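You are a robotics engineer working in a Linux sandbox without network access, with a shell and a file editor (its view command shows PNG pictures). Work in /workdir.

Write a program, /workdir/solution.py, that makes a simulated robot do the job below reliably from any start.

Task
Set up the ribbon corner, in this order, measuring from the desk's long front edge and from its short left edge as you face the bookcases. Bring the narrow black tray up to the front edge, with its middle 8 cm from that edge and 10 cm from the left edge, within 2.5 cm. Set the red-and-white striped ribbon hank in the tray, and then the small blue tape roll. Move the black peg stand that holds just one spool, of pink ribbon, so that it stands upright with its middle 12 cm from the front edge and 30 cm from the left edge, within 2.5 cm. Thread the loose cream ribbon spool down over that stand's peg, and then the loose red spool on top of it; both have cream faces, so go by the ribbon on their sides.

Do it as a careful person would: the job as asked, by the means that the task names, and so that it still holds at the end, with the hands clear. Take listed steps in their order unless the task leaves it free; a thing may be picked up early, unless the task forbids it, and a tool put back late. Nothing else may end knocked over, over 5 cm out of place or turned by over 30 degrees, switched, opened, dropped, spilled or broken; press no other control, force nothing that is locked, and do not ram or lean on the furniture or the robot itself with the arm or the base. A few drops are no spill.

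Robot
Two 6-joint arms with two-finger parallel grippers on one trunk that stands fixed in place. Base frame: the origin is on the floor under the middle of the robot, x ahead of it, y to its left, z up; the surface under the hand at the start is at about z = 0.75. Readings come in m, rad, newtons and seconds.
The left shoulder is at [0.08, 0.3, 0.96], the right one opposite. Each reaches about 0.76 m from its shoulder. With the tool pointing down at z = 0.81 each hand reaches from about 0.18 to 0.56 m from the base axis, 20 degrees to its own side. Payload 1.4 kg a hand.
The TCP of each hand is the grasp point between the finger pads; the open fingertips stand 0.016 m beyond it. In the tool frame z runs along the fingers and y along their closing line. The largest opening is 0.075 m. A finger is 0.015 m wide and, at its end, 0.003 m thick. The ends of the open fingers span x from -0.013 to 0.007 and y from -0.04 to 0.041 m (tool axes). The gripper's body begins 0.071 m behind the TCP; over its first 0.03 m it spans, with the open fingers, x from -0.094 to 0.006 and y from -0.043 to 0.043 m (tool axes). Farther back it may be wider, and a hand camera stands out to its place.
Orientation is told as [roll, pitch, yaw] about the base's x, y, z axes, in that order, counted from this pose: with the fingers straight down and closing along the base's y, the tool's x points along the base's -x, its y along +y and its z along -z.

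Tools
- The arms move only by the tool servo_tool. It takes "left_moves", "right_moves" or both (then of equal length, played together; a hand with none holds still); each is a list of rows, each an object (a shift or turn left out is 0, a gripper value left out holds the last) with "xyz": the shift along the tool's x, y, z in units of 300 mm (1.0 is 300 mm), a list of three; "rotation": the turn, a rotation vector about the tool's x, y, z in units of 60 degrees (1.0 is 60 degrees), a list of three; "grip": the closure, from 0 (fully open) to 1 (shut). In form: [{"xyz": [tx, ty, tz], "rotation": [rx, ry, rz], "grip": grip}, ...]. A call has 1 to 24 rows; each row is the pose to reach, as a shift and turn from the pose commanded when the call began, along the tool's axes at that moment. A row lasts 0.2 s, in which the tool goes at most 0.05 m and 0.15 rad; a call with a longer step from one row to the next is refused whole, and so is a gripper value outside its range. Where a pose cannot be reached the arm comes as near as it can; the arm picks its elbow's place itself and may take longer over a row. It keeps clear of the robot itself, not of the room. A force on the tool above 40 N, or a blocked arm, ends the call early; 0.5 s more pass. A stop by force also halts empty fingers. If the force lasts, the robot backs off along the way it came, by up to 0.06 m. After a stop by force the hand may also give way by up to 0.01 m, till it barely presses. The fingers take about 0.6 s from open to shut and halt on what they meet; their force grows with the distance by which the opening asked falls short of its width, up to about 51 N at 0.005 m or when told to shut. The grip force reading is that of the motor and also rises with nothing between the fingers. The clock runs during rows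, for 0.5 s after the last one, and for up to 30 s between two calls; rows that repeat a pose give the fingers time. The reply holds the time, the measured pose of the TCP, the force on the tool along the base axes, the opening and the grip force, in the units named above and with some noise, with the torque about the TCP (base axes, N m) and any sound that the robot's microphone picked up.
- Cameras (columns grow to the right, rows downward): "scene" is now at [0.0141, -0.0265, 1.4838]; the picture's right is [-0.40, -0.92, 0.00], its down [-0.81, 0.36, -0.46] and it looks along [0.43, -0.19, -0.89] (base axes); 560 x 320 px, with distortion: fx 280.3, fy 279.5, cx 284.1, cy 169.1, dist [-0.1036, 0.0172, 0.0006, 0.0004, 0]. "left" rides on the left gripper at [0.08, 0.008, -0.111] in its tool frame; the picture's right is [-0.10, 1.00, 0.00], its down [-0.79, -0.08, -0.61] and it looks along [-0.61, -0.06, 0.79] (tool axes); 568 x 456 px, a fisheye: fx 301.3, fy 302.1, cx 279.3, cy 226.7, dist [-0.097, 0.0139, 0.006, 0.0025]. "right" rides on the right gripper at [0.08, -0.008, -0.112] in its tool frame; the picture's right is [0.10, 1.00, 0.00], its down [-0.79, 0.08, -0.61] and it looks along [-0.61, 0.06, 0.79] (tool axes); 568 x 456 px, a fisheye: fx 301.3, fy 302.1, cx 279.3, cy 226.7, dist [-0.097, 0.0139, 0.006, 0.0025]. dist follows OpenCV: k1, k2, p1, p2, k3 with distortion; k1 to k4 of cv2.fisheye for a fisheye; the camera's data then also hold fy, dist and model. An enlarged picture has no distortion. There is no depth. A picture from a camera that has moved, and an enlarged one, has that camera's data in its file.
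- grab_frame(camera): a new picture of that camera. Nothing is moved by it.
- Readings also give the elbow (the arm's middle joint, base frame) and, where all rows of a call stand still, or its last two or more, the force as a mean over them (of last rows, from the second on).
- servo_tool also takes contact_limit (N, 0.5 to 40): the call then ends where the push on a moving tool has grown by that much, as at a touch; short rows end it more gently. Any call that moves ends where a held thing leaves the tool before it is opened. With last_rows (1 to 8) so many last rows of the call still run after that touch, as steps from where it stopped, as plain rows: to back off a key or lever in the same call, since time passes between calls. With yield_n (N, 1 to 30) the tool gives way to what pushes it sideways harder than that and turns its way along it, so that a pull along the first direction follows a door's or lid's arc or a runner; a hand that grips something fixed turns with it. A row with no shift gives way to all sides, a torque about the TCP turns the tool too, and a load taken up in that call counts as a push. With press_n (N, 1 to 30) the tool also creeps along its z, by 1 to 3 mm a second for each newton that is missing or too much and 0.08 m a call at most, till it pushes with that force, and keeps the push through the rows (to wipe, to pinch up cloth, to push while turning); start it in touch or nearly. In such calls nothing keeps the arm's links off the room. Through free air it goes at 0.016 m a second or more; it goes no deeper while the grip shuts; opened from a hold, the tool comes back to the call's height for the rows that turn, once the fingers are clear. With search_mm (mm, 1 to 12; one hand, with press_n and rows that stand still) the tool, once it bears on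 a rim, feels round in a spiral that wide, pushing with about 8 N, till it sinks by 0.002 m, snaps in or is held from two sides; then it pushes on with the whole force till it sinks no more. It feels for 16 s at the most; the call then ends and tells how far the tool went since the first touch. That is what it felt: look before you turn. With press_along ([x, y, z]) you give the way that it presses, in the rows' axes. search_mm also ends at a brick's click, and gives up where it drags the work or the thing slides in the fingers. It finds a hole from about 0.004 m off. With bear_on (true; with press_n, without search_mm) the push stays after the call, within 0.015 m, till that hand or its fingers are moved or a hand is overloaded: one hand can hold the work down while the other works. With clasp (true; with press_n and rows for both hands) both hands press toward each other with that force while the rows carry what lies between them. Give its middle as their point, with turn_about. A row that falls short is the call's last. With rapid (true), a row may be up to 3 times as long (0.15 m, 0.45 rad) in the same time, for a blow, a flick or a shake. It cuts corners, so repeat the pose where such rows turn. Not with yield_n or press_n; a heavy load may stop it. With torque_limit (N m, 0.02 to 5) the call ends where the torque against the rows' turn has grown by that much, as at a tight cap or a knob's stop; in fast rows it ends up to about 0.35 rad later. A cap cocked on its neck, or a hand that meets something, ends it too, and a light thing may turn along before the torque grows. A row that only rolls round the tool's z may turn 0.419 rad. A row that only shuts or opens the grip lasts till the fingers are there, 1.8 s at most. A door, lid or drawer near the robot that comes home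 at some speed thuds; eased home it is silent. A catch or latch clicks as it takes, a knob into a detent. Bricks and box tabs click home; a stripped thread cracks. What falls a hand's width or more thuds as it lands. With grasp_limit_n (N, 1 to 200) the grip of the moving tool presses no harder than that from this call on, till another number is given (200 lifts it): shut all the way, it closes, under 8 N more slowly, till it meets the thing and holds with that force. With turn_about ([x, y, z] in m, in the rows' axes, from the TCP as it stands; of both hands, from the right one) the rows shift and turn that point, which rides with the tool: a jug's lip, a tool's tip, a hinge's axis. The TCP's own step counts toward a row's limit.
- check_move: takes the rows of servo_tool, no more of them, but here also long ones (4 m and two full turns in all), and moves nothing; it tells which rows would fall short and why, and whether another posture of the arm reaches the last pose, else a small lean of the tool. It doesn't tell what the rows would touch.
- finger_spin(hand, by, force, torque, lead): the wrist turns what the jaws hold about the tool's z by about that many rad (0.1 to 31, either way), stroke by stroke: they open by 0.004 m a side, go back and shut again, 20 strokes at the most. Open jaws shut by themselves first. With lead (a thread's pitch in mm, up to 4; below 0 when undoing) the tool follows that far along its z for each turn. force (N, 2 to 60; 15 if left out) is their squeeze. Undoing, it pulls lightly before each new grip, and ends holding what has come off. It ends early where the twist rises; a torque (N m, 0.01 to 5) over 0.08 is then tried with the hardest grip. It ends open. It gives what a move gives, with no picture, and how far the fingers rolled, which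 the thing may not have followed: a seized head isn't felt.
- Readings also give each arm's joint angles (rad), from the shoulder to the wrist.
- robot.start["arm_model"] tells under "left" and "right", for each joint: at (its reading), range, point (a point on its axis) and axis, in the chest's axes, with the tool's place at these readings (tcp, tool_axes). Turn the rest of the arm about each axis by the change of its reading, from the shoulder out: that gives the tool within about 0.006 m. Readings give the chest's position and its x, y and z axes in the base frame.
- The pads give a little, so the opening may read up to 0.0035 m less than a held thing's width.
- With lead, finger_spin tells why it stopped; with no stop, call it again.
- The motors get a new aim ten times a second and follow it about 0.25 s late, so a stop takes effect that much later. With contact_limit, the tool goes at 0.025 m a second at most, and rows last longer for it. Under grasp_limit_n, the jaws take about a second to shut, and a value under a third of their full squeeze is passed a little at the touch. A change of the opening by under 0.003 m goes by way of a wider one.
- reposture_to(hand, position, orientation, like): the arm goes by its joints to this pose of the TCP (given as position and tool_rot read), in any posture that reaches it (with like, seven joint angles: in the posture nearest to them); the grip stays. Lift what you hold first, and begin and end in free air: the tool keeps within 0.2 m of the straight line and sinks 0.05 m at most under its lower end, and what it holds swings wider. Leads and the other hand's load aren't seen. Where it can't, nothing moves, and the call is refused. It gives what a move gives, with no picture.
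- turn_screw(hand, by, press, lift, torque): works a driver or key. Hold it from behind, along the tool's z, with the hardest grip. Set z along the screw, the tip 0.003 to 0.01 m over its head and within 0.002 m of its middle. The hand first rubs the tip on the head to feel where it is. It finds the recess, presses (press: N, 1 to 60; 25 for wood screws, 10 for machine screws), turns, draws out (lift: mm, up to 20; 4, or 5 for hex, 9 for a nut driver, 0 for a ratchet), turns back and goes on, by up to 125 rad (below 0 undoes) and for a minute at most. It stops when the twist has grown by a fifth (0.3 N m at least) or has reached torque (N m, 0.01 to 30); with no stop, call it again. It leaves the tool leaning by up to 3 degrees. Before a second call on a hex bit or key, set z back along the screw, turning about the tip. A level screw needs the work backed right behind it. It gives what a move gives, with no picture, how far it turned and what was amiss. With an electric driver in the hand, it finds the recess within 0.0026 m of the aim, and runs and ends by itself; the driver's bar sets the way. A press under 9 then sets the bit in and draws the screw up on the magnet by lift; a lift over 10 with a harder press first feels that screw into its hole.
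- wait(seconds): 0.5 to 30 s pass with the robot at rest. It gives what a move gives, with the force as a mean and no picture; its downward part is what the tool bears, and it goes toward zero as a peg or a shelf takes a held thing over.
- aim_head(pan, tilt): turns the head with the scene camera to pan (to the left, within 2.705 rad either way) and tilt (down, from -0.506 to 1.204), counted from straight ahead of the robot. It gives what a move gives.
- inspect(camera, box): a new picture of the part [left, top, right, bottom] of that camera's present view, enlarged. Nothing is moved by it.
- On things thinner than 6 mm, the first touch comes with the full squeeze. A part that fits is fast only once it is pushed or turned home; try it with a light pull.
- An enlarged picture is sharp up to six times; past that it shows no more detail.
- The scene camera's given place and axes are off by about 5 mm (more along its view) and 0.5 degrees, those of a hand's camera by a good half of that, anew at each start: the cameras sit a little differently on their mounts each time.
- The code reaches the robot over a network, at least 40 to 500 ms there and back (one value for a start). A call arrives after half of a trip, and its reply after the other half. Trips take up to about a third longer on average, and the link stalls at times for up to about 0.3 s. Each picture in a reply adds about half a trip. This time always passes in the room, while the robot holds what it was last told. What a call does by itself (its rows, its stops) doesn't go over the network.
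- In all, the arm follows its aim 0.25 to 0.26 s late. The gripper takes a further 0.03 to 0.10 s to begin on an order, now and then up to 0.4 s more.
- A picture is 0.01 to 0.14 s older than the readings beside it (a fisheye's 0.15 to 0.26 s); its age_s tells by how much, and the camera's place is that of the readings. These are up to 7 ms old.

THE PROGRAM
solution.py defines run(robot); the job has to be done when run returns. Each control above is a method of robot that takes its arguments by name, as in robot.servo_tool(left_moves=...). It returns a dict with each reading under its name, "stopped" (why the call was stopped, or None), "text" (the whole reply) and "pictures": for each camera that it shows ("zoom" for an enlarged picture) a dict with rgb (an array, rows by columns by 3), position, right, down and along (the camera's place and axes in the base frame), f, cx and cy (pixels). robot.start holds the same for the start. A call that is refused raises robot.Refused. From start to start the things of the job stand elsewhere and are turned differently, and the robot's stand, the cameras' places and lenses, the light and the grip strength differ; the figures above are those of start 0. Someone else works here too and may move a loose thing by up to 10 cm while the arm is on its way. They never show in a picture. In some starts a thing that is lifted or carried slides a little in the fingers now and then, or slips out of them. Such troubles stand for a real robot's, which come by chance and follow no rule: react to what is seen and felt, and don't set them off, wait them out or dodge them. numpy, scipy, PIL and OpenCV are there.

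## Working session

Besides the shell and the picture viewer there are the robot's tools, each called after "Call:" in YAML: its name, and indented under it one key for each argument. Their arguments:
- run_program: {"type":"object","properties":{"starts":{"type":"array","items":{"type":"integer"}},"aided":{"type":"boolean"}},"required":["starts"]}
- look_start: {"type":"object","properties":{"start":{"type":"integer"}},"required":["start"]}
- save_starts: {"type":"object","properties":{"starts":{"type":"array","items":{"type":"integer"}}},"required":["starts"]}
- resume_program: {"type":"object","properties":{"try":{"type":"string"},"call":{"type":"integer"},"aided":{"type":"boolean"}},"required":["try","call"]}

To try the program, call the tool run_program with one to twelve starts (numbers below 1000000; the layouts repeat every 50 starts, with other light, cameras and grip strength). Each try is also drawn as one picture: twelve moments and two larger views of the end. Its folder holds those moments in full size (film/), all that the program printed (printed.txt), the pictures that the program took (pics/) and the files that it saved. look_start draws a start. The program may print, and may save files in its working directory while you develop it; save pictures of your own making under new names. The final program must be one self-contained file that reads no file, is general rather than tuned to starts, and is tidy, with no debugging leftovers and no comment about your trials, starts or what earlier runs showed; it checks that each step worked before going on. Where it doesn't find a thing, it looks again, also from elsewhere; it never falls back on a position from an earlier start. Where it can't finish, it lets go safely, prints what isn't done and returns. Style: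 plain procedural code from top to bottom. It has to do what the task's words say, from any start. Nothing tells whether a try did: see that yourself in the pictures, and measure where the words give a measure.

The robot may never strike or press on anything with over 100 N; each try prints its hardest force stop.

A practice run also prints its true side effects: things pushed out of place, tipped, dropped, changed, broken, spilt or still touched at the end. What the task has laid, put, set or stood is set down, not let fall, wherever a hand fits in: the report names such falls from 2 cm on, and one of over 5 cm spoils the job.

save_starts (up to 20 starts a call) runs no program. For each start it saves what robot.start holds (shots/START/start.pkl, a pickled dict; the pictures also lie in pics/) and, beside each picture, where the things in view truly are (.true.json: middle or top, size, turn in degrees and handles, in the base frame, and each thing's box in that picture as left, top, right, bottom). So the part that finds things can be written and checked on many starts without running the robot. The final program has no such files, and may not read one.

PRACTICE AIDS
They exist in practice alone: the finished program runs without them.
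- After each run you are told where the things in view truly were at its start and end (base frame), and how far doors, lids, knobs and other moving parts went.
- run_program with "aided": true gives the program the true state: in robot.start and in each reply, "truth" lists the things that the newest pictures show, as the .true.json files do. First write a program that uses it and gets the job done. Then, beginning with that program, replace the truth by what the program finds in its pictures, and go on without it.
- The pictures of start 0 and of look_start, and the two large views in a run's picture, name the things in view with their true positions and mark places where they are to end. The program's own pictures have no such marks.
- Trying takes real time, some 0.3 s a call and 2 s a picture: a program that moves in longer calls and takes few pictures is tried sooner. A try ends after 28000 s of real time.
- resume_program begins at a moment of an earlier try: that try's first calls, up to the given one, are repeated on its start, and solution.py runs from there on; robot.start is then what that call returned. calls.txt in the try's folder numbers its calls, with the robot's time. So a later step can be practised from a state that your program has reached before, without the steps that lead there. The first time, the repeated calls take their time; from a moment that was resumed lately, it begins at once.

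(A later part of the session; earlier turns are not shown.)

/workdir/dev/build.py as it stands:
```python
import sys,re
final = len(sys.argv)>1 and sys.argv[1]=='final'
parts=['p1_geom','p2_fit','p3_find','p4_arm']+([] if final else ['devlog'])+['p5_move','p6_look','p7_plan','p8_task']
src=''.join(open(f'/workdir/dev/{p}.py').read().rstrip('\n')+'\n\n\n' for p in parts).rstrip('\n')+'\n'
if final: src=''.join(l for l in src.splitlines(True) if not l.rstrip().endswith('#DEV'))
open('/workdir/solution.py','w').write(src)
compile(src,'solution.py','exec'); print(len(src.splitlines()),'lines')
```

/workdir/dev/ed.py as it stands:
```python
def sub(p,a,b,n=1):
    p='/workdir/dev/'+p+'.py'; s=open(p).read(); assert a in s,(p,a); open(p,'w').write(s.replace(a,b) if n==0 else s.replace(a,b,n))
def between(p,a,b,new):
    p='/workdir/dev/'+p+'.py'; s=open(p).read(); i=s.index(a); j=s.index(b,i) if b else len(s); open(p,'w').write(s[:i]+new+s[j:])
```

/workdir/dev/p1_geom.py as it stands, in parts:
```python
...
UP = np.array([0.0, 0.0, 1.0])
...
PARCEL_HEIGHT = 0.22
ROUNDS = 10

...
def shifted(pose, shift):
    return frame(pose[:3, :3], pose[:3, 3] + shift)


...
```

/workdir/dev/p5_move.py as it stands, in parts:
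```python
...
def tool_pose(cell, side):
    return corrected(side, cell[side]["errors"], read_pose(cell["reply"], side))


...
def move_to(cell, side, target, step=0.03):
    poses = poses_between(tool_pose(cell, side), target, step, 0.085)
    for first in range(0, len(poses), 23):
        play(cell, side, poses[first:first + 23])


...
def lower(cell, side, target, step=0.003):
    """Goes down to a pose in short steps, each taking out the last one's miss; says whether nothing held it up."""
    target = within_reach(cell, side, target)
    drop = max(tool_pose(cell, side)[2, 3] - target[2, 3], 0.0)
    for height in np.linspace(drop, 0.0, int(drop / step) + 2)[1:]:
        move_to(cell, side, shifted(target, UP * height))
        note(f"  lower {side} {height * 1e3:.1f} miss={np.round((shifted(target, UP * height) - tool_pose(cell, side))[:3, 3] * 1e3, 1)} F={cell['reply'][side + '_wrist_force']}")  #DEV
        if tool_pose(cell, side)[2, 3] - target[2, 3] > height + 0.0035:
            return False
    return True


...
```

Call:
run_program:
  starts: [0]

```text
start 0: the program ran to its end; ended at 57 s after 41 calls; force stops 0; side effects: none; picture: runs/022_start0/film.png
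truly, at the start (base frame, m): ribbon tray middle [0.437, 0.101, 0.758], turned 0.0 degrees; white packing desk middle [0.755, -0.95, 0.375], turned -90.0 degrees; striped ribbon hank middle [0.577, 0.169, 0.757], turned 132.0 degrees; ribbon tray top [0.437, 0.101, 0.754], turned 0.0 degrees; washi tape roll middle [0.48, -0.032, 0.758], turned 129.0 degrees; tall ribbon stand middle [0.563, -0.115, 0.82], turned -112.0 degrees; ribbon spool middle [0.507, -0.239, 0.762], turned -133.0 degrees; ribbon spool middle [0.401, -0.202, 0.762], turned 84.0 degrees; sheet of tissue paper middle [0.405, -0.44, 0.75], its own corners [[0.305, -0.315, 0.75], [0.305, -0.565, 0.75], [0.505, -0.565, 0.75], [0.505, -0.315, 0.75]], 100% lying open; ribbon spool middle [0.563, -0.115, 0.77], turned -112.0 degrees; flat yellow parcel middle [0.703, -0.478, 0.757], turned -32.0 degrees; flat pink parcel middle [0.708, -0.484, 0.764], turned -31.0 degrees; bubble wrap sheet middle [0.699, -0.495, 0.752], turned -90.0 degrees; small filled mailer middle [0.748, -0.477, 0.833], turned -90.0 degrees; crumpled filled mailer middle [0.826, -0.288, 0.85], turned -90.0 degrees
truly, at the end (base frame, m): ribbon tray middle [0.437, 0.101, 0.758], turned 0.0 degrees; white packing desk middle [0.755, -0.95, 0.375], turned -90.0 degrees; striped ribbon hank middle [0.577, 0.169, 0.757], turned 132.0 degrees; ribbon tray top [0.437, 0.101, 0.754], turned 0.0 degrees; washi tape roll middle [0.48, -0.032, 0.758], turned 129.0 degrees; tall ribbon stand middle [0.563, -0.115, 0.82], turned -112.0 degrees; ribbon spool middle [0.507, -0.239, 0.762], turned -133.0 degrees; ribbon spool middle [0.401, -0.202, 0.762], turned 84.0 degrees; ribbon spool middle [0.563, -0.115, 0.77], turned -112.0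 degrees; sheet of tissue paper middle [0.405, -0.44, 0.75], its own corners [[0.305, -0.315, 0.75], [0.305, -0.565, 0.75], [0.505, -0.565, 0.75], [0.505, -0.315, 0.75]], 100% lying open; crumpled filled mailer middle [0.826, -0.288, 0.85], turned -90.0 degrees
.0025 [-1.1  0.6 -0.2] [ 0.11 -0.2   2.03 -1.95  0.01 -0.03] [5.0, -0.3, 1.4]
down 0.0025 [-0.5  0.6  1.2] [ 0.1  -0.1   2.14 -2.24  0.02  0.07] [3.3, -0.1, 1.5]
down 0.0025 [-0.6  0.9  1.4] [ 0.14 -0.13  2.7  -2.85  0.03  0.01] [3.6, -0.2, 1.0]
down 0.0025 [-0.6  0.8  1.7] [ 0.13 -0.08  3.14 -3.33  0.03  0.03] [3.0, 0.5, 0.6]
down 0.0025 [0.3 0.9 2.7] [ 0.13 -0.12  3.52 -3.96  0.   -0.06] [2.7, 0.2, 1.6]
down 0.0025 [-0.1  0.8  2.9] [ 0.1  -0.1   4.03 -4.45  0.05  0.09] [2.7, -0.9, 0.9]
down 0.0025 [-0.7  0.9  3. ] [ 0.13 -0.16  4.67 -5.01  0.05 -0.04] [1.8, 0.5, 0.0]
down 0.0025 [-0.4  0.7  3.9] [ 0.09 -0.16  5.04 -5.48  0.07 -0.03] [2.3, 0.0, 0.7]
down 0.0025 [-0.5  1.1  4. ] [ 0.15 -0.13  5.54 -6.08  0.07 -0.05] [1.8, -1.2, 0.9]
down 0.0025 [-1.   0.9  3.9] [ 0.14 -0.08  6.06 -6.55  0.06 -0.06] [2.1, -0.4, 1.4]
down 0.0003 [-0.8  1.   4.1] [ 0.14 -0.09  6.1  -6.66  0.07  0.02] [1.0, 0.7, 0.3]
down 0.0003 [-0.8  1.   4.4] [ 0.14 -0.09  6.1  -6.66  0.07  0.02] [1.0, -0.7, 0.8]
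down 0.0003 [-0.9  1.1  4.6] [ 0.17 -0.    5.99 -6.53  0.06  0.02] [-0.2, -0.3, 0.0]
down 0.0003 [-0.2  0.8  4.4] [ 0.09 -0.16  6.33 -7.05  0.09  0.01] [4.8, 0.7, 1.4]
down 0.0003 [-0.5  1.2  4.5] [ 0.16 -0.1   6.3  -6.97  0.08 -0.03] [2.0, 0.0, 1.3]
down 0.0003 [-0.5  1.2  4.8] [ 0.16 -0.1   6.3  -6.97  0.08 -0.03] [1.5, 1.0, 1.5]
down 0.0003 [-0.6  1.2  5. ] [ 0.16 -0.12  6.35 -7.    0.08 -0.04] [2.0, -0.3, 0.3]
down 0.0003 [-0.2  1.3  5.2] [ 0.17 -0.13  6.39 -7.15  0.1  -0.07] [1.5, -1.6, 1.0]
down 0.0003 [-0.6  1.3  4.2] [ 0.18 -0.07  6.59 -7.31  0.08 -0.05] [1.9, 0.2, 2.0]
down 0.0003 [-0.7  1.3  4.4] [ 0.18 -0.09  6.64 -7.34  0.08 -0.06] [1.1, 0.9, 1.0]
down 0.0003 [-0.7  1.3  4.7] [ 0.18 -0.09  6.64 -7.34  0.08 -0.06] [1.9, -0.3, 2.5]
down 0.0003 [-0.5  1.2  4.9] [ 0.16 -0.15  6.75 -7.5   0.1  -0.06] [0.8, 0.5, 0.6]
down 0.0025 [0.  1.5 5.7] [ 0.19  0.    6.93 -7.87  0.1  -0.05] [0.8, 0.0, 1.6]
down 0.0025 [0.2 1.5 6.8] [ 0.18 -0.01  7.26 -8.32  0.11 -0.07] [0.0, -0.3, 1.5]
down 0.0025 [0.1 1.6 6.9] [ 0.19 -0.04  7.86 -9.    0.13 -0.12] [-0.8, -1.0, 0.5]
down 0.0025 [0.4 1.9 7.5] [ 0.23  0.02  8.21 -9.55  0.14 -0.02] [0.5, -0.6, 1.4]
down 0.0025 [0.3 1.6 7.1] [  0.18   0.1    8.77 -10.17   0.14  -0.14] [0.4, 0.1, 1.5]
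down 0.0025 [0.4 1.5 6.6] [  0.18   0.49   8.9  -10.43   0.11  -0.01] [0.1, 0.5, 1.6]
down 0.0025 [0.3 1.8 7. ] [  0.22   0.47   9.41 -11.06   0.13  -0.09] [-0.3, -0.6, 1.0]
down 0.0025 [1.1 1.6 6.9] [  0.17   0.77   9.59 -11.51   0.12  -0.04] [-0.3, 0.7, 0.6]
```

```bash
cd /workdir && head -10 runs/022_start0/printed.txt; python3 dev/build.py
```

```text
still [0.  0.1 0. ] [ 0.02  0.05 -0.07  0.05 -0.    0.1 ] [4.5, -0.7, 1.6]
still [-0.1  0.1  0. ] [ 0.02  0.03 -0.04  0.04 -0.    0.1 ] [4.8, -0.2, 1.1]
still [-0.1  0.2  0. ] [ 0.04  0.03 -0.04  0.04 -0.    0.08] [4.6, -0.7, 0.0]
still [-0.2  0.2  0. ] [ 0.04  0.01 -0.01  0.02 -0.    0.08] [3.5, -0.8, 1.0]
still [-0.3  0.3  0. ] [ 0.06 -0.01  0.02  0.01 -0.    0.06] [4.7, 0.7, 0.5]
still [-0.3  0.3  0. ] [ 0.06 -0.01  0.02  0.01 -0.    0.06] [4.7, 0.7, 0.2]
down 0.0025 [-0.7  0.5 -0.3] [ 0.09 -0.18  0.9  -0.83  0.01 -0.  ] [4.5, -1.9, 1.8]
down 0.0025 [-0.7  0.4  0.2] [ 0.08 -0.04  1.15 -1.1  -0.    0.04] [3.3, 0.0, 1.4]
down 0.0025 [-1.1  0.6 -0.2] [ 0.11 -0.2   2.03 -1.95  0.01 -0.03] [5.0, -0.3, 1.4]
down 0.0025 [-0.5  0.6  1.2] [ 0.1  -0.1   2.14 -2.24  0.02  0.07] [3.3, -0.1, 1.5]
1600 lines
```

```bash
cd /workdir && cat > /tmp/e.py <<'EOF'
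exec(open('dev/ed.py').read())
sub('p5_move', '''each taking out the last one's miss; says''', '''steering for it on the way; says''')
sub('p5_move', '''        move_to(cell, side, shifted(target, UP * height))
''', '''        aside = (tool_pose(cell, side) - target)[:3, 3] * [1, 1, 0]
        move_to(cell, side, shifted(target, UP * height + 0.35 * aside))
''')
sub('p1_geom', 'ROUNDS = 10', 'ROUNDS = 16')
EOF
python3 /tmp/e.py && python3 dev/build.py
```

```text
1601 lines
```

Call:
run_program:
  starts: [1,2,4]

```text
start 1: the program ran to its end; ended at 373 s after 366 calls; force stops 0; side effects: none; picture: runs/023_start1/film.png
truly, at the start (base frame, m): ribbon tray middle [0.471, 0.077, 0.758], turned 0.0 degrees; white packing desk middle [0.705, -0.9, 0.375], turned -90.0 degrees; striped ribbon hank middle [0.418, 0.22, 0.757], turned -41.0 degrees; ribbon tray top [0.471, 0.077, 0.754], turned 0.0 degrees; washi tape roll middle [0.37, 0.029, 0.758], turned -159.0 degrees; tall ribbon stand middle [0.509, -0.081, 0.82], turned 57.0 degrees; ribbon spool middle [0.474, -0.198, 0.762], turned 131.0 degrees; ribbon spool middle [0.264, -0.194, 0.762], turned 38.0 degrees; sheet of tissue paper middle [0.355, -0.39, 0.75], its own corners [[0.255, -0.265, 0.75], [0.255, -0.515, 0.75], [0.455, -0.515, 0.75], [0.455, -0.265, 0.75]], 100% lying open; ribbon spool middle [0.509, -0.081, 0.77], turned 57.0 degrees; flat yellow parcel middle [0.653, -0.428, 0.757], turned -32.0 degrees; flat pink parcel middle [0.658, -0.434, 0.764], turned -31.0 degrees; bubble wrap sheet middle [0.649, -0.445, 0.752], turned -90.0 degrees; small filled mailer middle [0.698, -0.427, 0.833], turned -90.0 degrees; crumpled filled mailer middle [0.776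, -0.238, 0.85], turned -90.0 degrees
truly, at the end (base frame, m): ribbon tray middle [0.31, 0.147, 0.758], turned 2.0 degrees; white packing desk middle [0.705, -0.9, 0.375], turned -90.0 degrees; striped ribbon hank middle [0.308, 0.103, 0.768], turned 2.0 degrees; ribbon tray top [0.31, 0.147, 0.754], turned 2.0 degrees; washi tape roll middle [0.309, 0.191, 0.762], turned -156.0 degrees; tall ribbon stand middle [0.342, -0.047, 0.82], turned 57.0 degrees; ribbon spool middle [0.342, -0.048, 0.793], turned 130.0 degrees; ribbon spool middle [0.342, -0.048, 0.816], turned 38.0 degrees; sheet of tissue paper middle [0.355, -0.39, 0.75], its own corners [[0.255, -0.265, 0.75], [0.255, -0.515, 0.75], [0.455, -0.515, 0.75], [0.455, -0.265, 0.75]], 100% lying open; flat yellow parcel middle [0.653, -0.428, 0.757], turned -32.0 degrees; flat pink parcel middle [0.658, -0.434, 0.764], turned -31.0 degrees; bubble wrap sheet middle [0.649, -0.445, 0.752], turned -90.0 degrees; small filled mailer middle [0.698, -0.427, 0.833], turned -90.0 degrees; order card middle [0.53, -0.715, 0.75], turned -90.0 degrees; ribbon spool middle [0.342, -0.047, 0.77], turned 57.0 degrees
The ribbon corner is set up.

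start 2: the program ran to its end; ended at 352 s after 317 calls; force stops 0; side effects: none; picture: runs/023_start2/film.png
truly, at the start (base frame, m): ribbon tray middle [0.661, 0.115, 0.758], turned 0.0 degrees; white packing desk middle [0.755, -0.95, 0.375], turned -90.0 degrees; striped ribbon hank middle [0.505, 0.096, 0.757], turned -31.0 degrees; ribbon tray top [0.661, 0.115, 0.754], turned 0.0 degrees; washi tape roll middle [0.402, -0.014, 0.758], turned 88.0 degrees; tall ribbon stand middle [0.555, -0.095, 0.82], turned -116.0 degrees; ribbon spool middle [0.508, -0.206, 0.762], turned -91.0 degrees; ribbon spool middle [0.381, -0.211, 0.762], turned 156.0 degrees; sheet of tissue paper middle [0.405, -0.44, 0.75], its own corners [[0.305, -0.315, 0.75], [0.305, -0.565, 0.75], [0.505, -0.565, 0.75], [0.505, -0.315, 0.75]], 100% lying open; ribbon spool middle [0.555, -0.095, 0.77], turned -116.0 degrees; flat yellow parcel middle [0.703, -0.478, 0.757], turned -32.0 degrees; flat pink parcel middle [0.708, -0.484, 0.764], turned -31.0 degrees; bubble wrap sheet middle [0.699, -0.495, 0.752], turned -90.0 degrees; small filled mailer middle [0.748, -0.477, 0.833], turned -90.0 degrees; crumpled filled mailer middle [0.826, -0.288, 0.85], turned -90.0 degrees
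truly, at the end (base frame, m): ribbon tray middle [0.354, 0.103, 0.758], turned -2.0 degrees; white packing desk middle [0.755, -0.95, 0.375], turned -90.0 degrees; striped ribbon hank middle [0.348, 0.059, 0.768], turned -2.0 degrees; ribbon tray top [0.354, 0.103, 0.754], turned -2.0 degrees; washi tape roll middle [0.356, 0.149, 0.762], turned 84.0 degrees; tall ribbon stand middle [0.398, -0.095, 0.82], turned -116.0 degrees; ribbon spool middle [0.399, -0.095, 0.793], turned -90.0 degrees; ribbon spool middle [0.398, -0.095, 0.816], turned 156.0 degrees; sheet of tissue paper middle [0.405, -0.44, 0.75], its own corners [[0.305, -0.315, 0.75], [0.305, -0.565, 0.75], [0.505, -0.565, 0.75], [0.505, -0.315, 0.75]], 100% lying open; ribbon spool middle [0.398, -0.095, 0.77], turned -116.0 degrees; flat yellow parcel middle [0.703, -0.478, 0.757], turned -32.0 degrees; flat pink parcel middle [0.708, -0.484, 0.764], turned -31.0 degrees; bubble wrap sheet middle [0.699, -0.495, 0.752], turned -90.0 degrees; small filled mailer middle [0.748, -0.477, 0.833], turned -90.0 degrees
The ribbon corner is set up.

start 4: the program ran to its end; ended at 444 s after 352 calls; force stops 0; side effects: none; picture: runs/023_start4/film.png
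truly, at the start (base frame, m): ribbon tray middle [0.533, 0.049, 0.758], turned 0.0 degrees; white packing desk middle [0.755, -0.9, 0.375], turned -90.0 degrees; striped ribbon hank middle [0.479, 0.226, 0.757], turned -78.0 degrees; ribbon tray top [0.533, 0.049, 0.754], turned 0.0 degrees; washi tape roll middle [0.383, 0.005, 0.758], turned -89.0 degrees; tall ribbon stand middle [0.583, -0.078, 0.82], turned 164.0 degrees; ribbon spool middle [0.509, -0.182, 0.762], turned -52.0 degrees; ribbon spool middle [0.331, -0.175, 0.762], turned -147.0 degrees; sheet of tissue paper middle [0.405, -0.39, 0.75], its own corners [[0.305, -0.265, 0.75], [0.305, -0.515, 0.75], [0.505, -0.515, 0.75], [0.505, -0.265, 0.75]], 100% lying open; ribbon spool middle [0.583, -0.078, 0.77], turned 164.0 degrees; flat yellow parcel middle [0.703, -0.428, 0.757], turned -32.0 degrees; flat pink parcel middle [0.708, -0.434, 0.764], turned -31.0 degrees; bubble wrap sheet middle [0.699, -0.445, 0.752], turned -90.0 degrees; small filled mailer middle [0.748, -0.427, 0.833], turned -90.0 degrees; crumpled filled mailer middle [0.826, -0.238, 0.85], turned -90.0 degrees
truly, at the end (base frame, m): ribbon tray middle [0.359, 0.148, 0.758], turned -2.0 degrees; white packing desk middle [0.755, -0.9, 0.375], turned -90.0 degrees; striped ribbon hank middle [0.355, 0.105, 0.768], turned -1.0 degrees; ribbon tray top [0.359, 0.148, 0.754], turned -2.0 degrees; washi tape roll middle [0.358, 0.192, 0.762], turned -90.0 degrees; tall ribbon stand middle [0.389, -0.048, 0.82], turned 165.0 degrees; ribbon spool middle [0.39, -0.048, 0.793], turned -55.0 degrees; ribbon spool middle [0.389, -0.048, 0.816], turned -148.0 degrees; sheet of tissue paper middle [0.405, -0.39, 0.75], its own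 corners [[0.305, -0.265, 0.75], [0.305, -0.515, 0.75], [0.505, -0.515, 0.75], [0.505, -0.265, 0.75]], 100% lying open; flat yellow parcel middle [0.703, -0.428, 0.757], turned -32.0 degrees; flat pink parcel middle [0.708, -0.434, 0.764], turned -31.0 degrees; bubble wrap sheet middle [0.699, -0.445, 0.752], turned -90.0 degrees; order card middle [0.58, -0.715, 0.75], turned -90.0 degrees; ribbon spool middle [0.388, -0.048, 0.77], turned 165.0 degrees; small filled mailer middle [0.748, -0.427, 0.833], turned -90.0 degrees
The ribbon corner is set up.
```

```bash
cd /workdir; for s in 1 2 4; do echo == $s; grep -v "tilt \[.*rows\|  = \|rel \|look left\|look right\|mount\|snap" runs/023_start$s/dev_log.txt | sed -n '/STEP hank/,/STEP roll/p'; done
```

```text
== 1
  55.5 STEP hank
  55.5  plan hank: cost 0.08 left pick [ 0.415  0.21   0.769 -0.721 -0.     0.   ] place [ 0.31   0.09   0.773  0.035 -0.     0.   ] width 0.027
  55.5  travel left to [ 0.415  0.21   0.821 -0.721 -0.     0.   ] z=0.920 stops=2 cost=0.24
  65.1   settle left n=2 miss=[ 0.1 -0.4 -0.4] twist=0.3
  65.1   over rim: miss [-2.5  0.2  0.7]
  66.3   lower left 8.0 miss=[ 0.7 -0.5  0.5] F=[-3.1, 1.3, 0.3]
  67.2   lower left 5.3 miss=[ 0.2 -0.1  1. ] F=[-0.8, 0.5, 1.5]
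  68.2   lower left 2.7 miss=[ 0.2 -0.3 -0.4] F=[0.9, 0.3, 0.9]
  69.2   lower left 0.0 miss=[-0.5  0.2 -1.2] F=[-0.4, 0.8, 1.4]
  70.2   lower left 4.8 miss=[ 1.  -0.7  1.3] F=[-3.6, 0.8, 0.1]
  71.1   lower left 2.4 miss=[ 0.8 -0.3 -0.8] F=[-0.1, -0.1, 1.1]
  72.1   lower left 0.0 miss=[-1.1  0.6  0.1] F=[-1.0, 0.4, 3.0]
  72.1   settle left n=0 miss=[-1.1  0.6 -0.9] twist=0.5
  72.1   at grip: seen=True miss [ 3.3 -0.7 -0.6]
  73.6   shut: 0.0241 force 32.8
  75.0    in hand hank: [-7.5  0.   9. ] rot [ 0.  -9.8  0. ] at [-5.2  0.6 18. ]
  75.0  travel left to [ 0.308  0.09   0.811  0.035 -0.171  0.   ] z=0.826 stops=2 cost=0.22
  80.1   over compartment: [ 3.5 -0.1 32.6]
  83.3   settle left n=3 miss=[ 0.3 -0.3  0.5] twist=0.1
  83.3    in hand hank: [ 0.4  0.  -0.4] rot [-0.   1.2 -0. ] at [-4.8  0.6 17.6]
  83.3   over compartment: [-1.1 -0.2 15.9]
  88.5   settle left n=5 miss=[ 0.3  0.1 -0. ] twist=0.2
  88.5   over compartment: [-1.  -0.6 16.2]
  94.4   settle left n=6 miss=[-1.9  0.5  0.4] twist=0.4
  94.4   over compartment: [ 1.5 -1.4 15.9]
  97.4   settle left n=3 miss=[-0.3 -0.1 -0.1] twist=0.1
  97.4   over compartment: [ 0.6  0.5 16.6]
  98.7   lower left 6.8 miss=[-0.9  0.1  0.2] F=[-1.1, -0.4, 1.7]
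  99.6   lower left 4.6 miss=[ 0.3 -0.2 -0. ] F=[-2.3, 0.8, 0.7]
 100.7   lower left 2.3 miss=[ 1.2 -0.2  1.4] F=[-4.1, 2.2, 2.2]
 101.7   lower left 0.0 miss=[ 0.6 -0.2 -1. ] F=[-2.2, 0.8, 0.9]
 102.7   lower left 4.3 miss=[-1.   0.8 -0.2] F=[0.6, -1.8, 3.0]
 103.6   lower left 2.2 miss=[ 0.6 -0.5  1.1] F=[-2.6, 1.6, 0.4]
 104.6   lower left 0.0 miss=[ 0.5 -0.6 -1.1] F=[-1.6, 0.4, 0.9]
 104.6   over compartment: [-0.6  0.2  2.8]
 108.2  travel left to [ 0.33  0.43  0.92 -0.   -0.    0.  ] z=0.920 stops=2 cost=0.34
 113.2 STEP roll
== 2
  50.8 STEP hank
  50.8  plan hank: cost 0.12 left pick [ 0.507  0.099  0.77  -0.562  0.262  0.   ] place [ 0.354  0.061  0.774 -0.031  0.262  0.   ] width 0.027
  50.8  travel left to [ 0.507  0.099  0.822 -0.562  0.262  0.   ] z=0.918 stops=2 cost=0.37
  62.8   settle left n=3 miss=[0.4 0.7 0.1] twist=0.3
  62.8   over rim: miss [-0.5  2.9  0.1]
  64.1   lower left 7.5 miss=[ 0.   1.7 -0.6] F=[-1.6, 0.2, 1.2]
  65.1   lower left 5.0 miss=[0.9 0.9 0.2] F=[-5.3, 2.5, 2.1]
  66.1   lower left 2.5 miss=[-1.7  0.4 -1.2] F=[0.2, -0.7, 1.0]
  67.1   lower left 0.0 miss=[ 0.4 -0.1  0.1] F=[-1.6, 0.8, -0.4]
  68.1   lower left 3.0 miss=[ 0.8 -0.1 -0.2] F=[-1.8, 0.2, 1.9]
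  69.2   lower left 0.0 miss=[ 0.3 -0.5  0.3] F=[-1.4, -0.1, 1.0]
  69.2   settle left n=0 miss=[ 0.3 -0.5 -0.7] twist=0.2
  69.2   at grip: seen=True miss [-0.6  0.2  0.3]
  71.3   shut: 0.0247 force 29.6
  72.7    in hand hank: [-4.2  0.   5.5] rot [ 0. -6.  0.] at [-1.9  0.6 17.5]
  72.7  travel left to [ 0.35   0.062  0.809 -0.031  0.154  0.   ] z=0.809 stops=2 cost=0.20
  77.2   over compartment: [ 0.5 -1.  30.2]
  83.6   settle left n=6 miss=[ 0.5 -0.2 -0.5] twist=0.0
  83.6    in hand hank: [-0.   0.   0.7] rot [ 0.  -0.9  0. ] at [-1.9  0.2 18.2]
  83.6   over compartment: [ 0.   0.2 16.3]
  85.2   lower left 5.8 miss=[ 0.3 -0.   1. ] F=[-3.9, 2.8, 0.1]
  86.2   lower left 2.9 miss=[ 0.1  0.1 -0.2] F=[-3.6, 2.1, 0.6]
  87.2   lower left 0.0 miss=[-0.1  0.2 -0.7] F=[-0.6, 0.0, 0.9]
  88.2   lower left 4.1 miss=[ 0.   0.1 -0.3] F=[0.2, -0.5, 1.7]
  89.2   lower left 2.1 miss=[-0.4  0.1  0.2] F=[0.1, -0.9, 0.9]
  90.2   lower left 0.0 miss=[ 0.   0.7 -0.7] F=[1.0, -0.6, 2.0]
  90.2   over compartment: [-0.3 -1.2  2.5]
  94.4  travel left to [ 0.33  0.43  0.92 -0.   -0.    0.  ] z=0.920 stops=2 cost=0.37
  99.7 STEP roll
== 4
  84.0 STEP hank
  84.0  plan hank: cost 0.14 left pick [ 0.478  0.227  0.769 -1.37  -0.     0.   ] place [ 0.353  0.105  0.773 -0.014 -0.     0.   ] width 0.027
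  84.0  travel left to [ 0.478  0.227  0.821 -1.37  -0.     0.   ] z=0.918 stops=2 cost=0.25
  98.3   settle left n=3 miss=[-0.7 -0.2  0.2] twist=0.2
  98.3   over rim: miss [ 0.  -0.8  0.2]
  99.9   lower left 7.6 miss=[-0.6  0.1 -2.3] F=[-3.8, 2.1, 1.2]
 101.1   lower left 5.1 miss=[ 1.1 -0.3  1.8] F=[0.3, -0.5, 1.2]
 102.2   lower left 2.5 miss=[-1.8  0.3 -0.9] F=[5.7, -2.0, -1.6]
 103.4   lower left 0.0 miss=[ 0.  -0.1 -0.4] F=[-2.9, 0.4, 1.2]
 104.5   lower left 4.2 miss=[ 1.6 -0.1  1.9] F=[2.6, 0.0, -0.5]
 105.7   lower left 2.1 miss=[-0.2  0.   0.4] F=[2.7, -1.1, -1.2]
 106.8   lower left 0.0 miss=[ 0.   0.1 -1. ] F=[-3.0, 1.2, 2.1]
 106.8   settle left n=0 miss=[ 0.   0.1 -2. ] twist=0.2
 106.8   at grip: seen=True miss [-3.3  0.7  4.2]
 110.9   settle left n=2 miss=[0.3 0.1 0.4] twist=0.1
 110.9   over rim: miss [ 2.7 -0.3 -1.3]
 112.5   lower left 5.8 miss=[-0.7  1.4 -1.3] F=[-1.8, 0.8, 0.6]
 113.7   lower left 2.9 miss=[-1.  1. -2.] F=[-1.3, 0.9, 1.2]
 114.8   lower left 0.0 miss=[-1.3  0.6 -0.7] F=[-3.5, -0.3, 1.6]
 116.1   lower left 4.5 miss=[0.5 0.4 1.4] F=[-7.7, 1.4, 1.1]
 117.2   lower left 2.2 miss=[-0.1  0.6  0.5] F=[3.5, -1.0, -1.3]
 118.4   lower left 0.0 miss=[-0.4 -0.3 -0.7] F=[2.1, -0.6, 1.4]
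 118.4   settle left n=0 miss=[-0.4 -0.3 -1.7] twist=0.2
 118.4   at grip: seen=True miss [-1.2  1.   3.1]
 120.8   shut: 0.0242 force 31.2
 122.9    in hand hank: [-3.2  0.   5.1] rot [ 0.  -8.9  0. ] at [-5.6  0.5 18.5]
 122.9  travel left to [ 0.35   0.105  0.811 -0.014 -0.159  0.   ] z=0.811 stops=2 cost=0.22
 130.1   over compartment: [ 1.9 -0.3 29. ]
 135.3   settle left n=4 miss=[-0.2  0.2  0.7] twist=0.1
 135.3    in hand hank: [-0.3  0.   0.9] rot [-0.   1.1 -0. ] at [-5.8  0.4 19.4]
 135.3   over compartment: [-0.1 -1.3 14.6]
 143.1   settle left n=6 miss=[ 0.7 -0.2  0.3] twist=0.3
 143.1   over compartment: [-0.6  0.9 16. ]
 146.9   settle left n=3 miss=[0.1 0.2 0.2] twist=0.3
 146.9   over compartment: [ 0.2  0.2 16.3]
 148.6   lower left 5.8 miss=[-0.3  0.7 -1.8] F=[-4.0, 3.2, 0.8]
 149.7   lower left 2.9 miss=[-0.1  0.4 -0.4] F=[0.5, 0.7, 1.8]
 150.8   lower left 0.0 miss=[ 1.4 -0.4  0.4] F=[-2.5, 1.6, 1.0]
 152.0   lower left 2.6 miss=[ 0.1 -0.3  0.9] F=[-1.0, 0.0, 1.2]
 153.2   lower left 0.0 miss=[ 0.2 -0.4 -0.8] F=[-0.6, 0.7, 1.6]
 153.2   over compartment: [-0.5 -0.2  3.3]
 157.7  travel left to [ 0.33  0.43  0.92 -0.   -0.    0.  ] z=0.920 stops=2 cost=0.33
 163.2 STEP roll
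```

View /workdir/runs/023_start1/film.png

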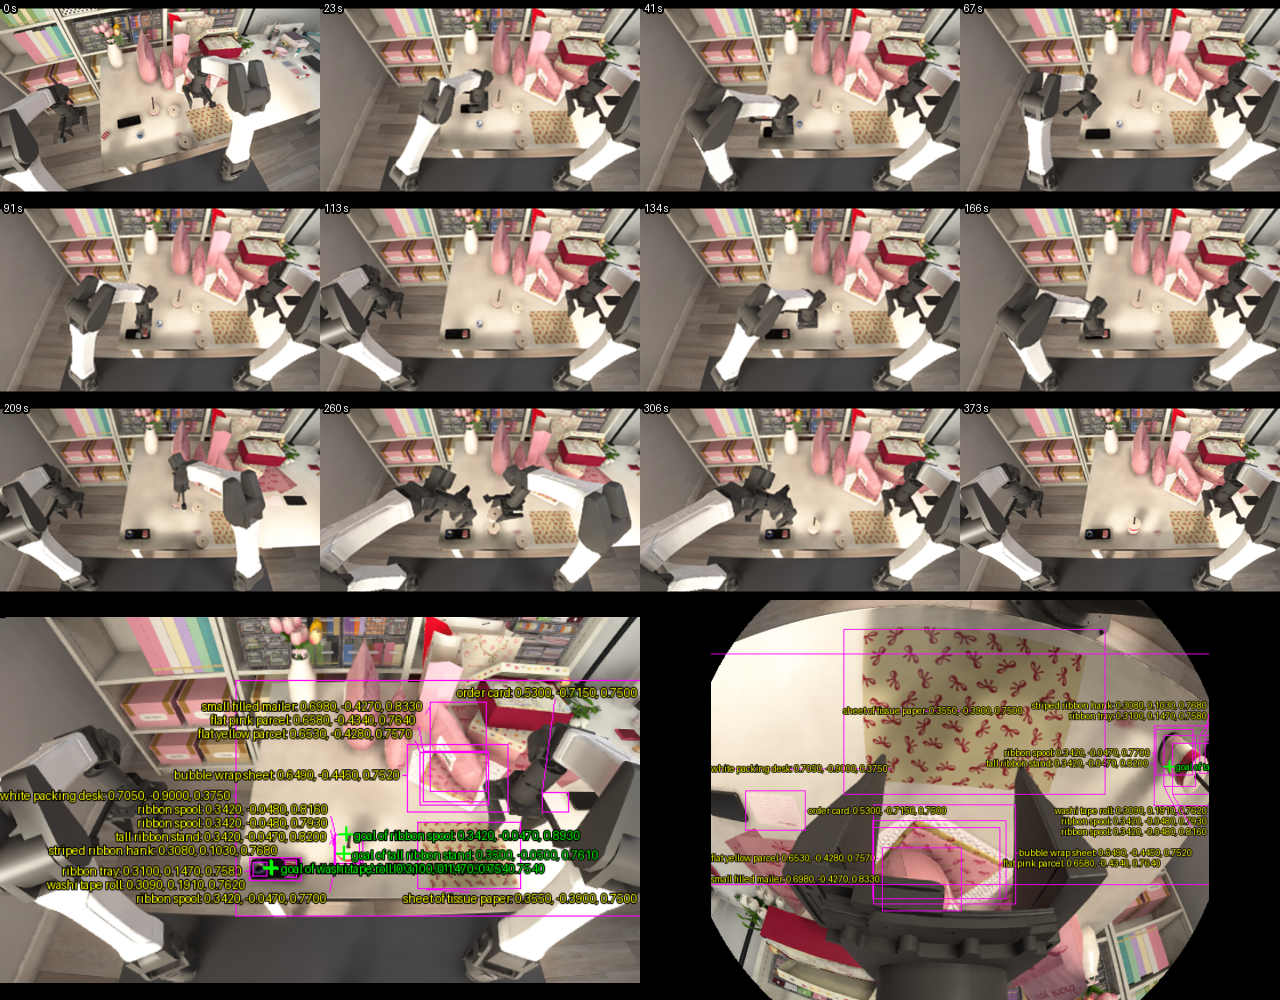

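```bash
cd /workdir && for s in 1 2 4; do grep "snap.*hank\|in hand hank\|shut\|rel hank" runs/023_start$s/dev_log.txt | head -40; echo; done; cat dev/sh.py
```

```text
   7.1     snap 1 found hank
  35.5   shut: 0.0555 force 34.0
  41.8     snap 8 hank 0.85
  41.8    rel hank [ 64.9 115.7  31.2] zoom=False
  43.2     snap 10 hank 0.82
  43.2    rel hank [ 69.7 111.1  17.4] zoom=False
  55.5     snap 11 hank 0.95
  60.0     snap 12 hank 0.87
  60.0    rel hank [ 3.   0.5 65.5] zoom=False
  61.4     snap 13 hank 0.87
  61.4    rel hank [ 1.  -0.9 37.9] zoom=False
  65.1     snap 14 hank 0.80
  65.1    rel hank [-2.7 -0.3 31. ] zoom=False
  72.1     snap 15 hank 0.79
  72.1    rel hank [ 3.6 -1.   9.9] zoom=True
  73.6   shut: 0.0241 force 32.8
  75.0     snap 16 hank 0.81
  75.0    in hand hank: [-7.5  0.   9. ] rot [ 0.  -9.8  0. ] at [-5.2  0.6 18. ]
  83.3     snap 18 hank 0.82
  83.3    in hand hank: [ 0.4  0.  -0.4] rot [-0.   1.2 -0. ] at [-4.8  0.6 17.6]
 108.2     snap 24 hank 0.78
 108.2    rel hank [-3.4  1.1 47.5] zoom=False
 113.2     snap 25 hank 0.68
 120.0     snap 26 hank 0.92
 120.0    rel hank [ 74.7 -62.7  50. ] zoom=False
 121.4     snap 27 hank 0.91
 121.4    rel hank [ 73.3 -62.7  23.3] zoom=False
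 124.7     snap 28 hank 0.90
 124.7    rel hank [ 74.5 -60.9  14.9] zoom=False
 135.3   shut: 0.0346 force 34.4
 141.6     snap 31 hank 0.93
 141.6    rel hank [-91.5  -2.2  35.5] zoom=False
 147.8     snap 33 hank 0.71
 147.8    rel hank [-96.8  -7.1  28.9] zoom=False
 159.8     snap 35 hank 0.78
 159.8    rel hank [-91.8  -8.3  25.7] zoom=False
 165.8     snap 36 hank 0.78
 165.8    rel hank [-98.3  -4.8  28.4] zoom=False
 176.6     snap 38 hank 0.81
 176.6    rel hank [-90.7  -4.7  40.8] zoom=False

   7.3     snap 1 found hank
   7.3     snap 1 found hank
  32.0   shut: 0.0019 force 34.5
  50.8     snap 8 hank 0.80
  56.2     snap 9 hank 0.85
  56.2    rel hank [14.5 -3.1 69. ] zoom=False
  57.7     snap 10 hank 0.77
  57.7    rel hank [ 8.3  0.6 38.4] zoom=False
  62.8     snap 11 hank 0.75
  62.8    rel hank [ 6.8  2.8 29.2] zoom=False
  69.2     snap 12 hank 0.74
  69.2    rel hank [ 2.2  0.6 12.9] zoom=True
  71.3   shut: 0.0247 force 29.6
  72.7     snap 13 hank 0.83
  72.7    in hand hank: [-4.2  0.   5.5] rot [ 0. -6.  0.] at [-1.9  0.6 17.5]
  83.6     snap 15 hank 0.82
  83.6    in hand hank: [-0.   0.   0.7] rot [ 0.  -0.9  0. ] at [-1.9  0.2 18.2]
  94.4     snap 18 hank 0.50
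  99.7     snap 19 hank 0.62
 108.8     snap 20 hank 0.61
 108.8    rel hank [ 34.4 -93.7  43. ] zoom=False
 110.4     snap 21 hank 0.61
 110.4    rel hank [ 34.8 -91.   17.7] zoom=False
 114.0     snap 22 hank 0.62
 114.0    rel hank [ 35.5 -89.6   8.6] zoom=False
 124.1   shut: 0.0348 force 34.2
 150.7     snap 32 hank 0.90
 150.7    rel hank [-73.7  38.3  33.3] zoom=False
 159.4     snap 33 hank 0.65
 187.4   shut: 0.0067 force 42.2
 207.7     snap 42 hank 0.62
 246.3   shut: 0.065 force 31.1
 286.3     snap 60 hank 0.62
 313.5   shut: 0.0662 force 29.8
 351.8     snap 79 hank 0.65

   7.9     snap 1 found hank
  63.6   shut: 0.0554 force 32.8
  84.0     snap 11 hank 0.89
  90.8     snap 12 hank 0.82
  90.8    rel hank [ 0.8  0.4 66.9] zoom=False
  92.6     snap 13 hank 0.82
  92.6    rel hank [-0.3  0.5 38.1] zoom=False
  98.3     snap 14 hank 0.87
  98.3    rel hank [ 0.4 -0.3 28.9] zoom=False
 106.8     snap 15 hank 0.73
 106.8    rel hank [-3.3  0.5 17.1] zoom=True
 110.9     snap 16 hank 0.85
 110.9    rel hank [ 2.9 -0.3 26.4] zoom=False
 118.4     snap 17 hank 0.73
 118.4    rel hank [-1.2  0.8 15.4] zoom=True
 120.8   shut: 0.0242 force 31.2
 122.9     snap 18 hank 0.68
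 122.9    in hand hank: [-3.2  0.   5.1] rot [ 0.  -8.9  0. ] at [-5.6  0.5 18.5]
 135.3     snap 20 hank 0.58
 135.3    in hand hank: [-0.3  0.   0.9] rot [-0.   1.1 -0. ] at [-5.8  0.4 19.4]
 157.7     snap 25 hank 0.79
 157.7    rel hank [-6.3  1.8 52.4] zoom=False
 163.2     snap 26 hank 0.69
 172.8     snap 27 hank 0.70
 172.8    rel hank [ 70.5 -80.4  40.9] zoom=False
 174.6     snap 28 hank 0.69
 174.6    rel hank [ 69.3 -76.7  14.9] zoom=False
 178.7     snap 29 hank 0.67
 178.7    rel hank [ 69.6 -77.    3.5] zoom=False
 188.2   shut: 0.0348 force 33.2
 227.0     snap 38 hank 0.63
 257.6   shut: 0.0067 force 45.2
 263.6     snap 44 hank 0.68
 263.6    rel hank [120.9 166.9  82.5] zoom=False
 265.8     snap 46 hank 0.62
 265.8    rel hank [109.  168.2  77.2] zoom=False
 279.3     snap 47 hank 0.65
 310.3   shut: 0.0667 force 32.7
 365.8     snap 68 hank 0.65
 397.0   shut: 0.0653 force 32.2

import sys,cv2,numpy as np
run=sys.argv[1]; cols=int(sys.argv[2]); crop=None; args=sys.argv[3:]; scale=1.0
if args[0].startswith('c'): crop=[int(a) for a in args[0][1:].split(',')]; args=args[1:]
if args[0].startswith('s'): scale=float(args[0][1:]); args=args[1:]
ims=[]
for a in args:
    im=cv2.imread(f'runs/{run}/snap_{int(a):03d}.jpg')
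    if crop: im=im[crop[1]:crop[3],crop[0]:crop[2]]
    im=cv2.resize(im,None,fx=scale,fy=scale,interpolation=cv2.INTER_CUBIC if scale>1 else cv2.INTER_AREA); cv2.putText(im,a,(3,im.shape[0]-20),0,0.6,(0,0,255),2); ims.append(im)
h=max(i.shape[0] for i in ims); w=max(i.shape[1] for i in ims)
out=np.zeros((h*((len(ims)+cols-1)//cols),w*cols,3),np.uint8)
for k,i in enumerate(ims): out[k//cols*h:k//cols*h+i.shape[0],k%cols*w:k%cols*w+i.shape[1]]=i
cv2.imwrite('view/a.png',out)
```

```bash
cd /workdir && python3 dev/sh.py 023_start1 3 s0.9 14 15 16 18 24 26 && ls runs/023_start1/pics | head -60 | tr '\n' ' '
```

```text
000_left.json 000_left.png 000_right.json 000_right.png 000_scene.json 000_scene.png 007_scene.json 007_scene.png 008_zoom.json 008_zoom.png 009_zoom.json 009_zoom.png 013_left.json 013_left.png 015_left.json 015_left.png 020_left.json 020_left.png 027_left.json 027_left.png 035_zoom.json 035_zoom.png 038_zoom.json 038_zoom.png 043_left.json 043_left.png 044_zoom.json 044_zoom.png 046_left.json 046_left.png 056_zoom.json 056_zoom.png 059_left.json 059_left.png 062_left.json 062_left.png 066_left.json 066_left.png 075_zoom.json 075_zoom.png 079_zoom.json 079_zoom.png 084_left.json 084_left.png 088_zoom.json 088_zoom.png 089_left.json 089_left.png 096_left.json 096_left.png 104_left.json 104_left.png 109_left.json 109_left.png 118_left.json 118_left.png 123_left.json 123_left.png 127_zoom.json 127_zoom.png 
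```

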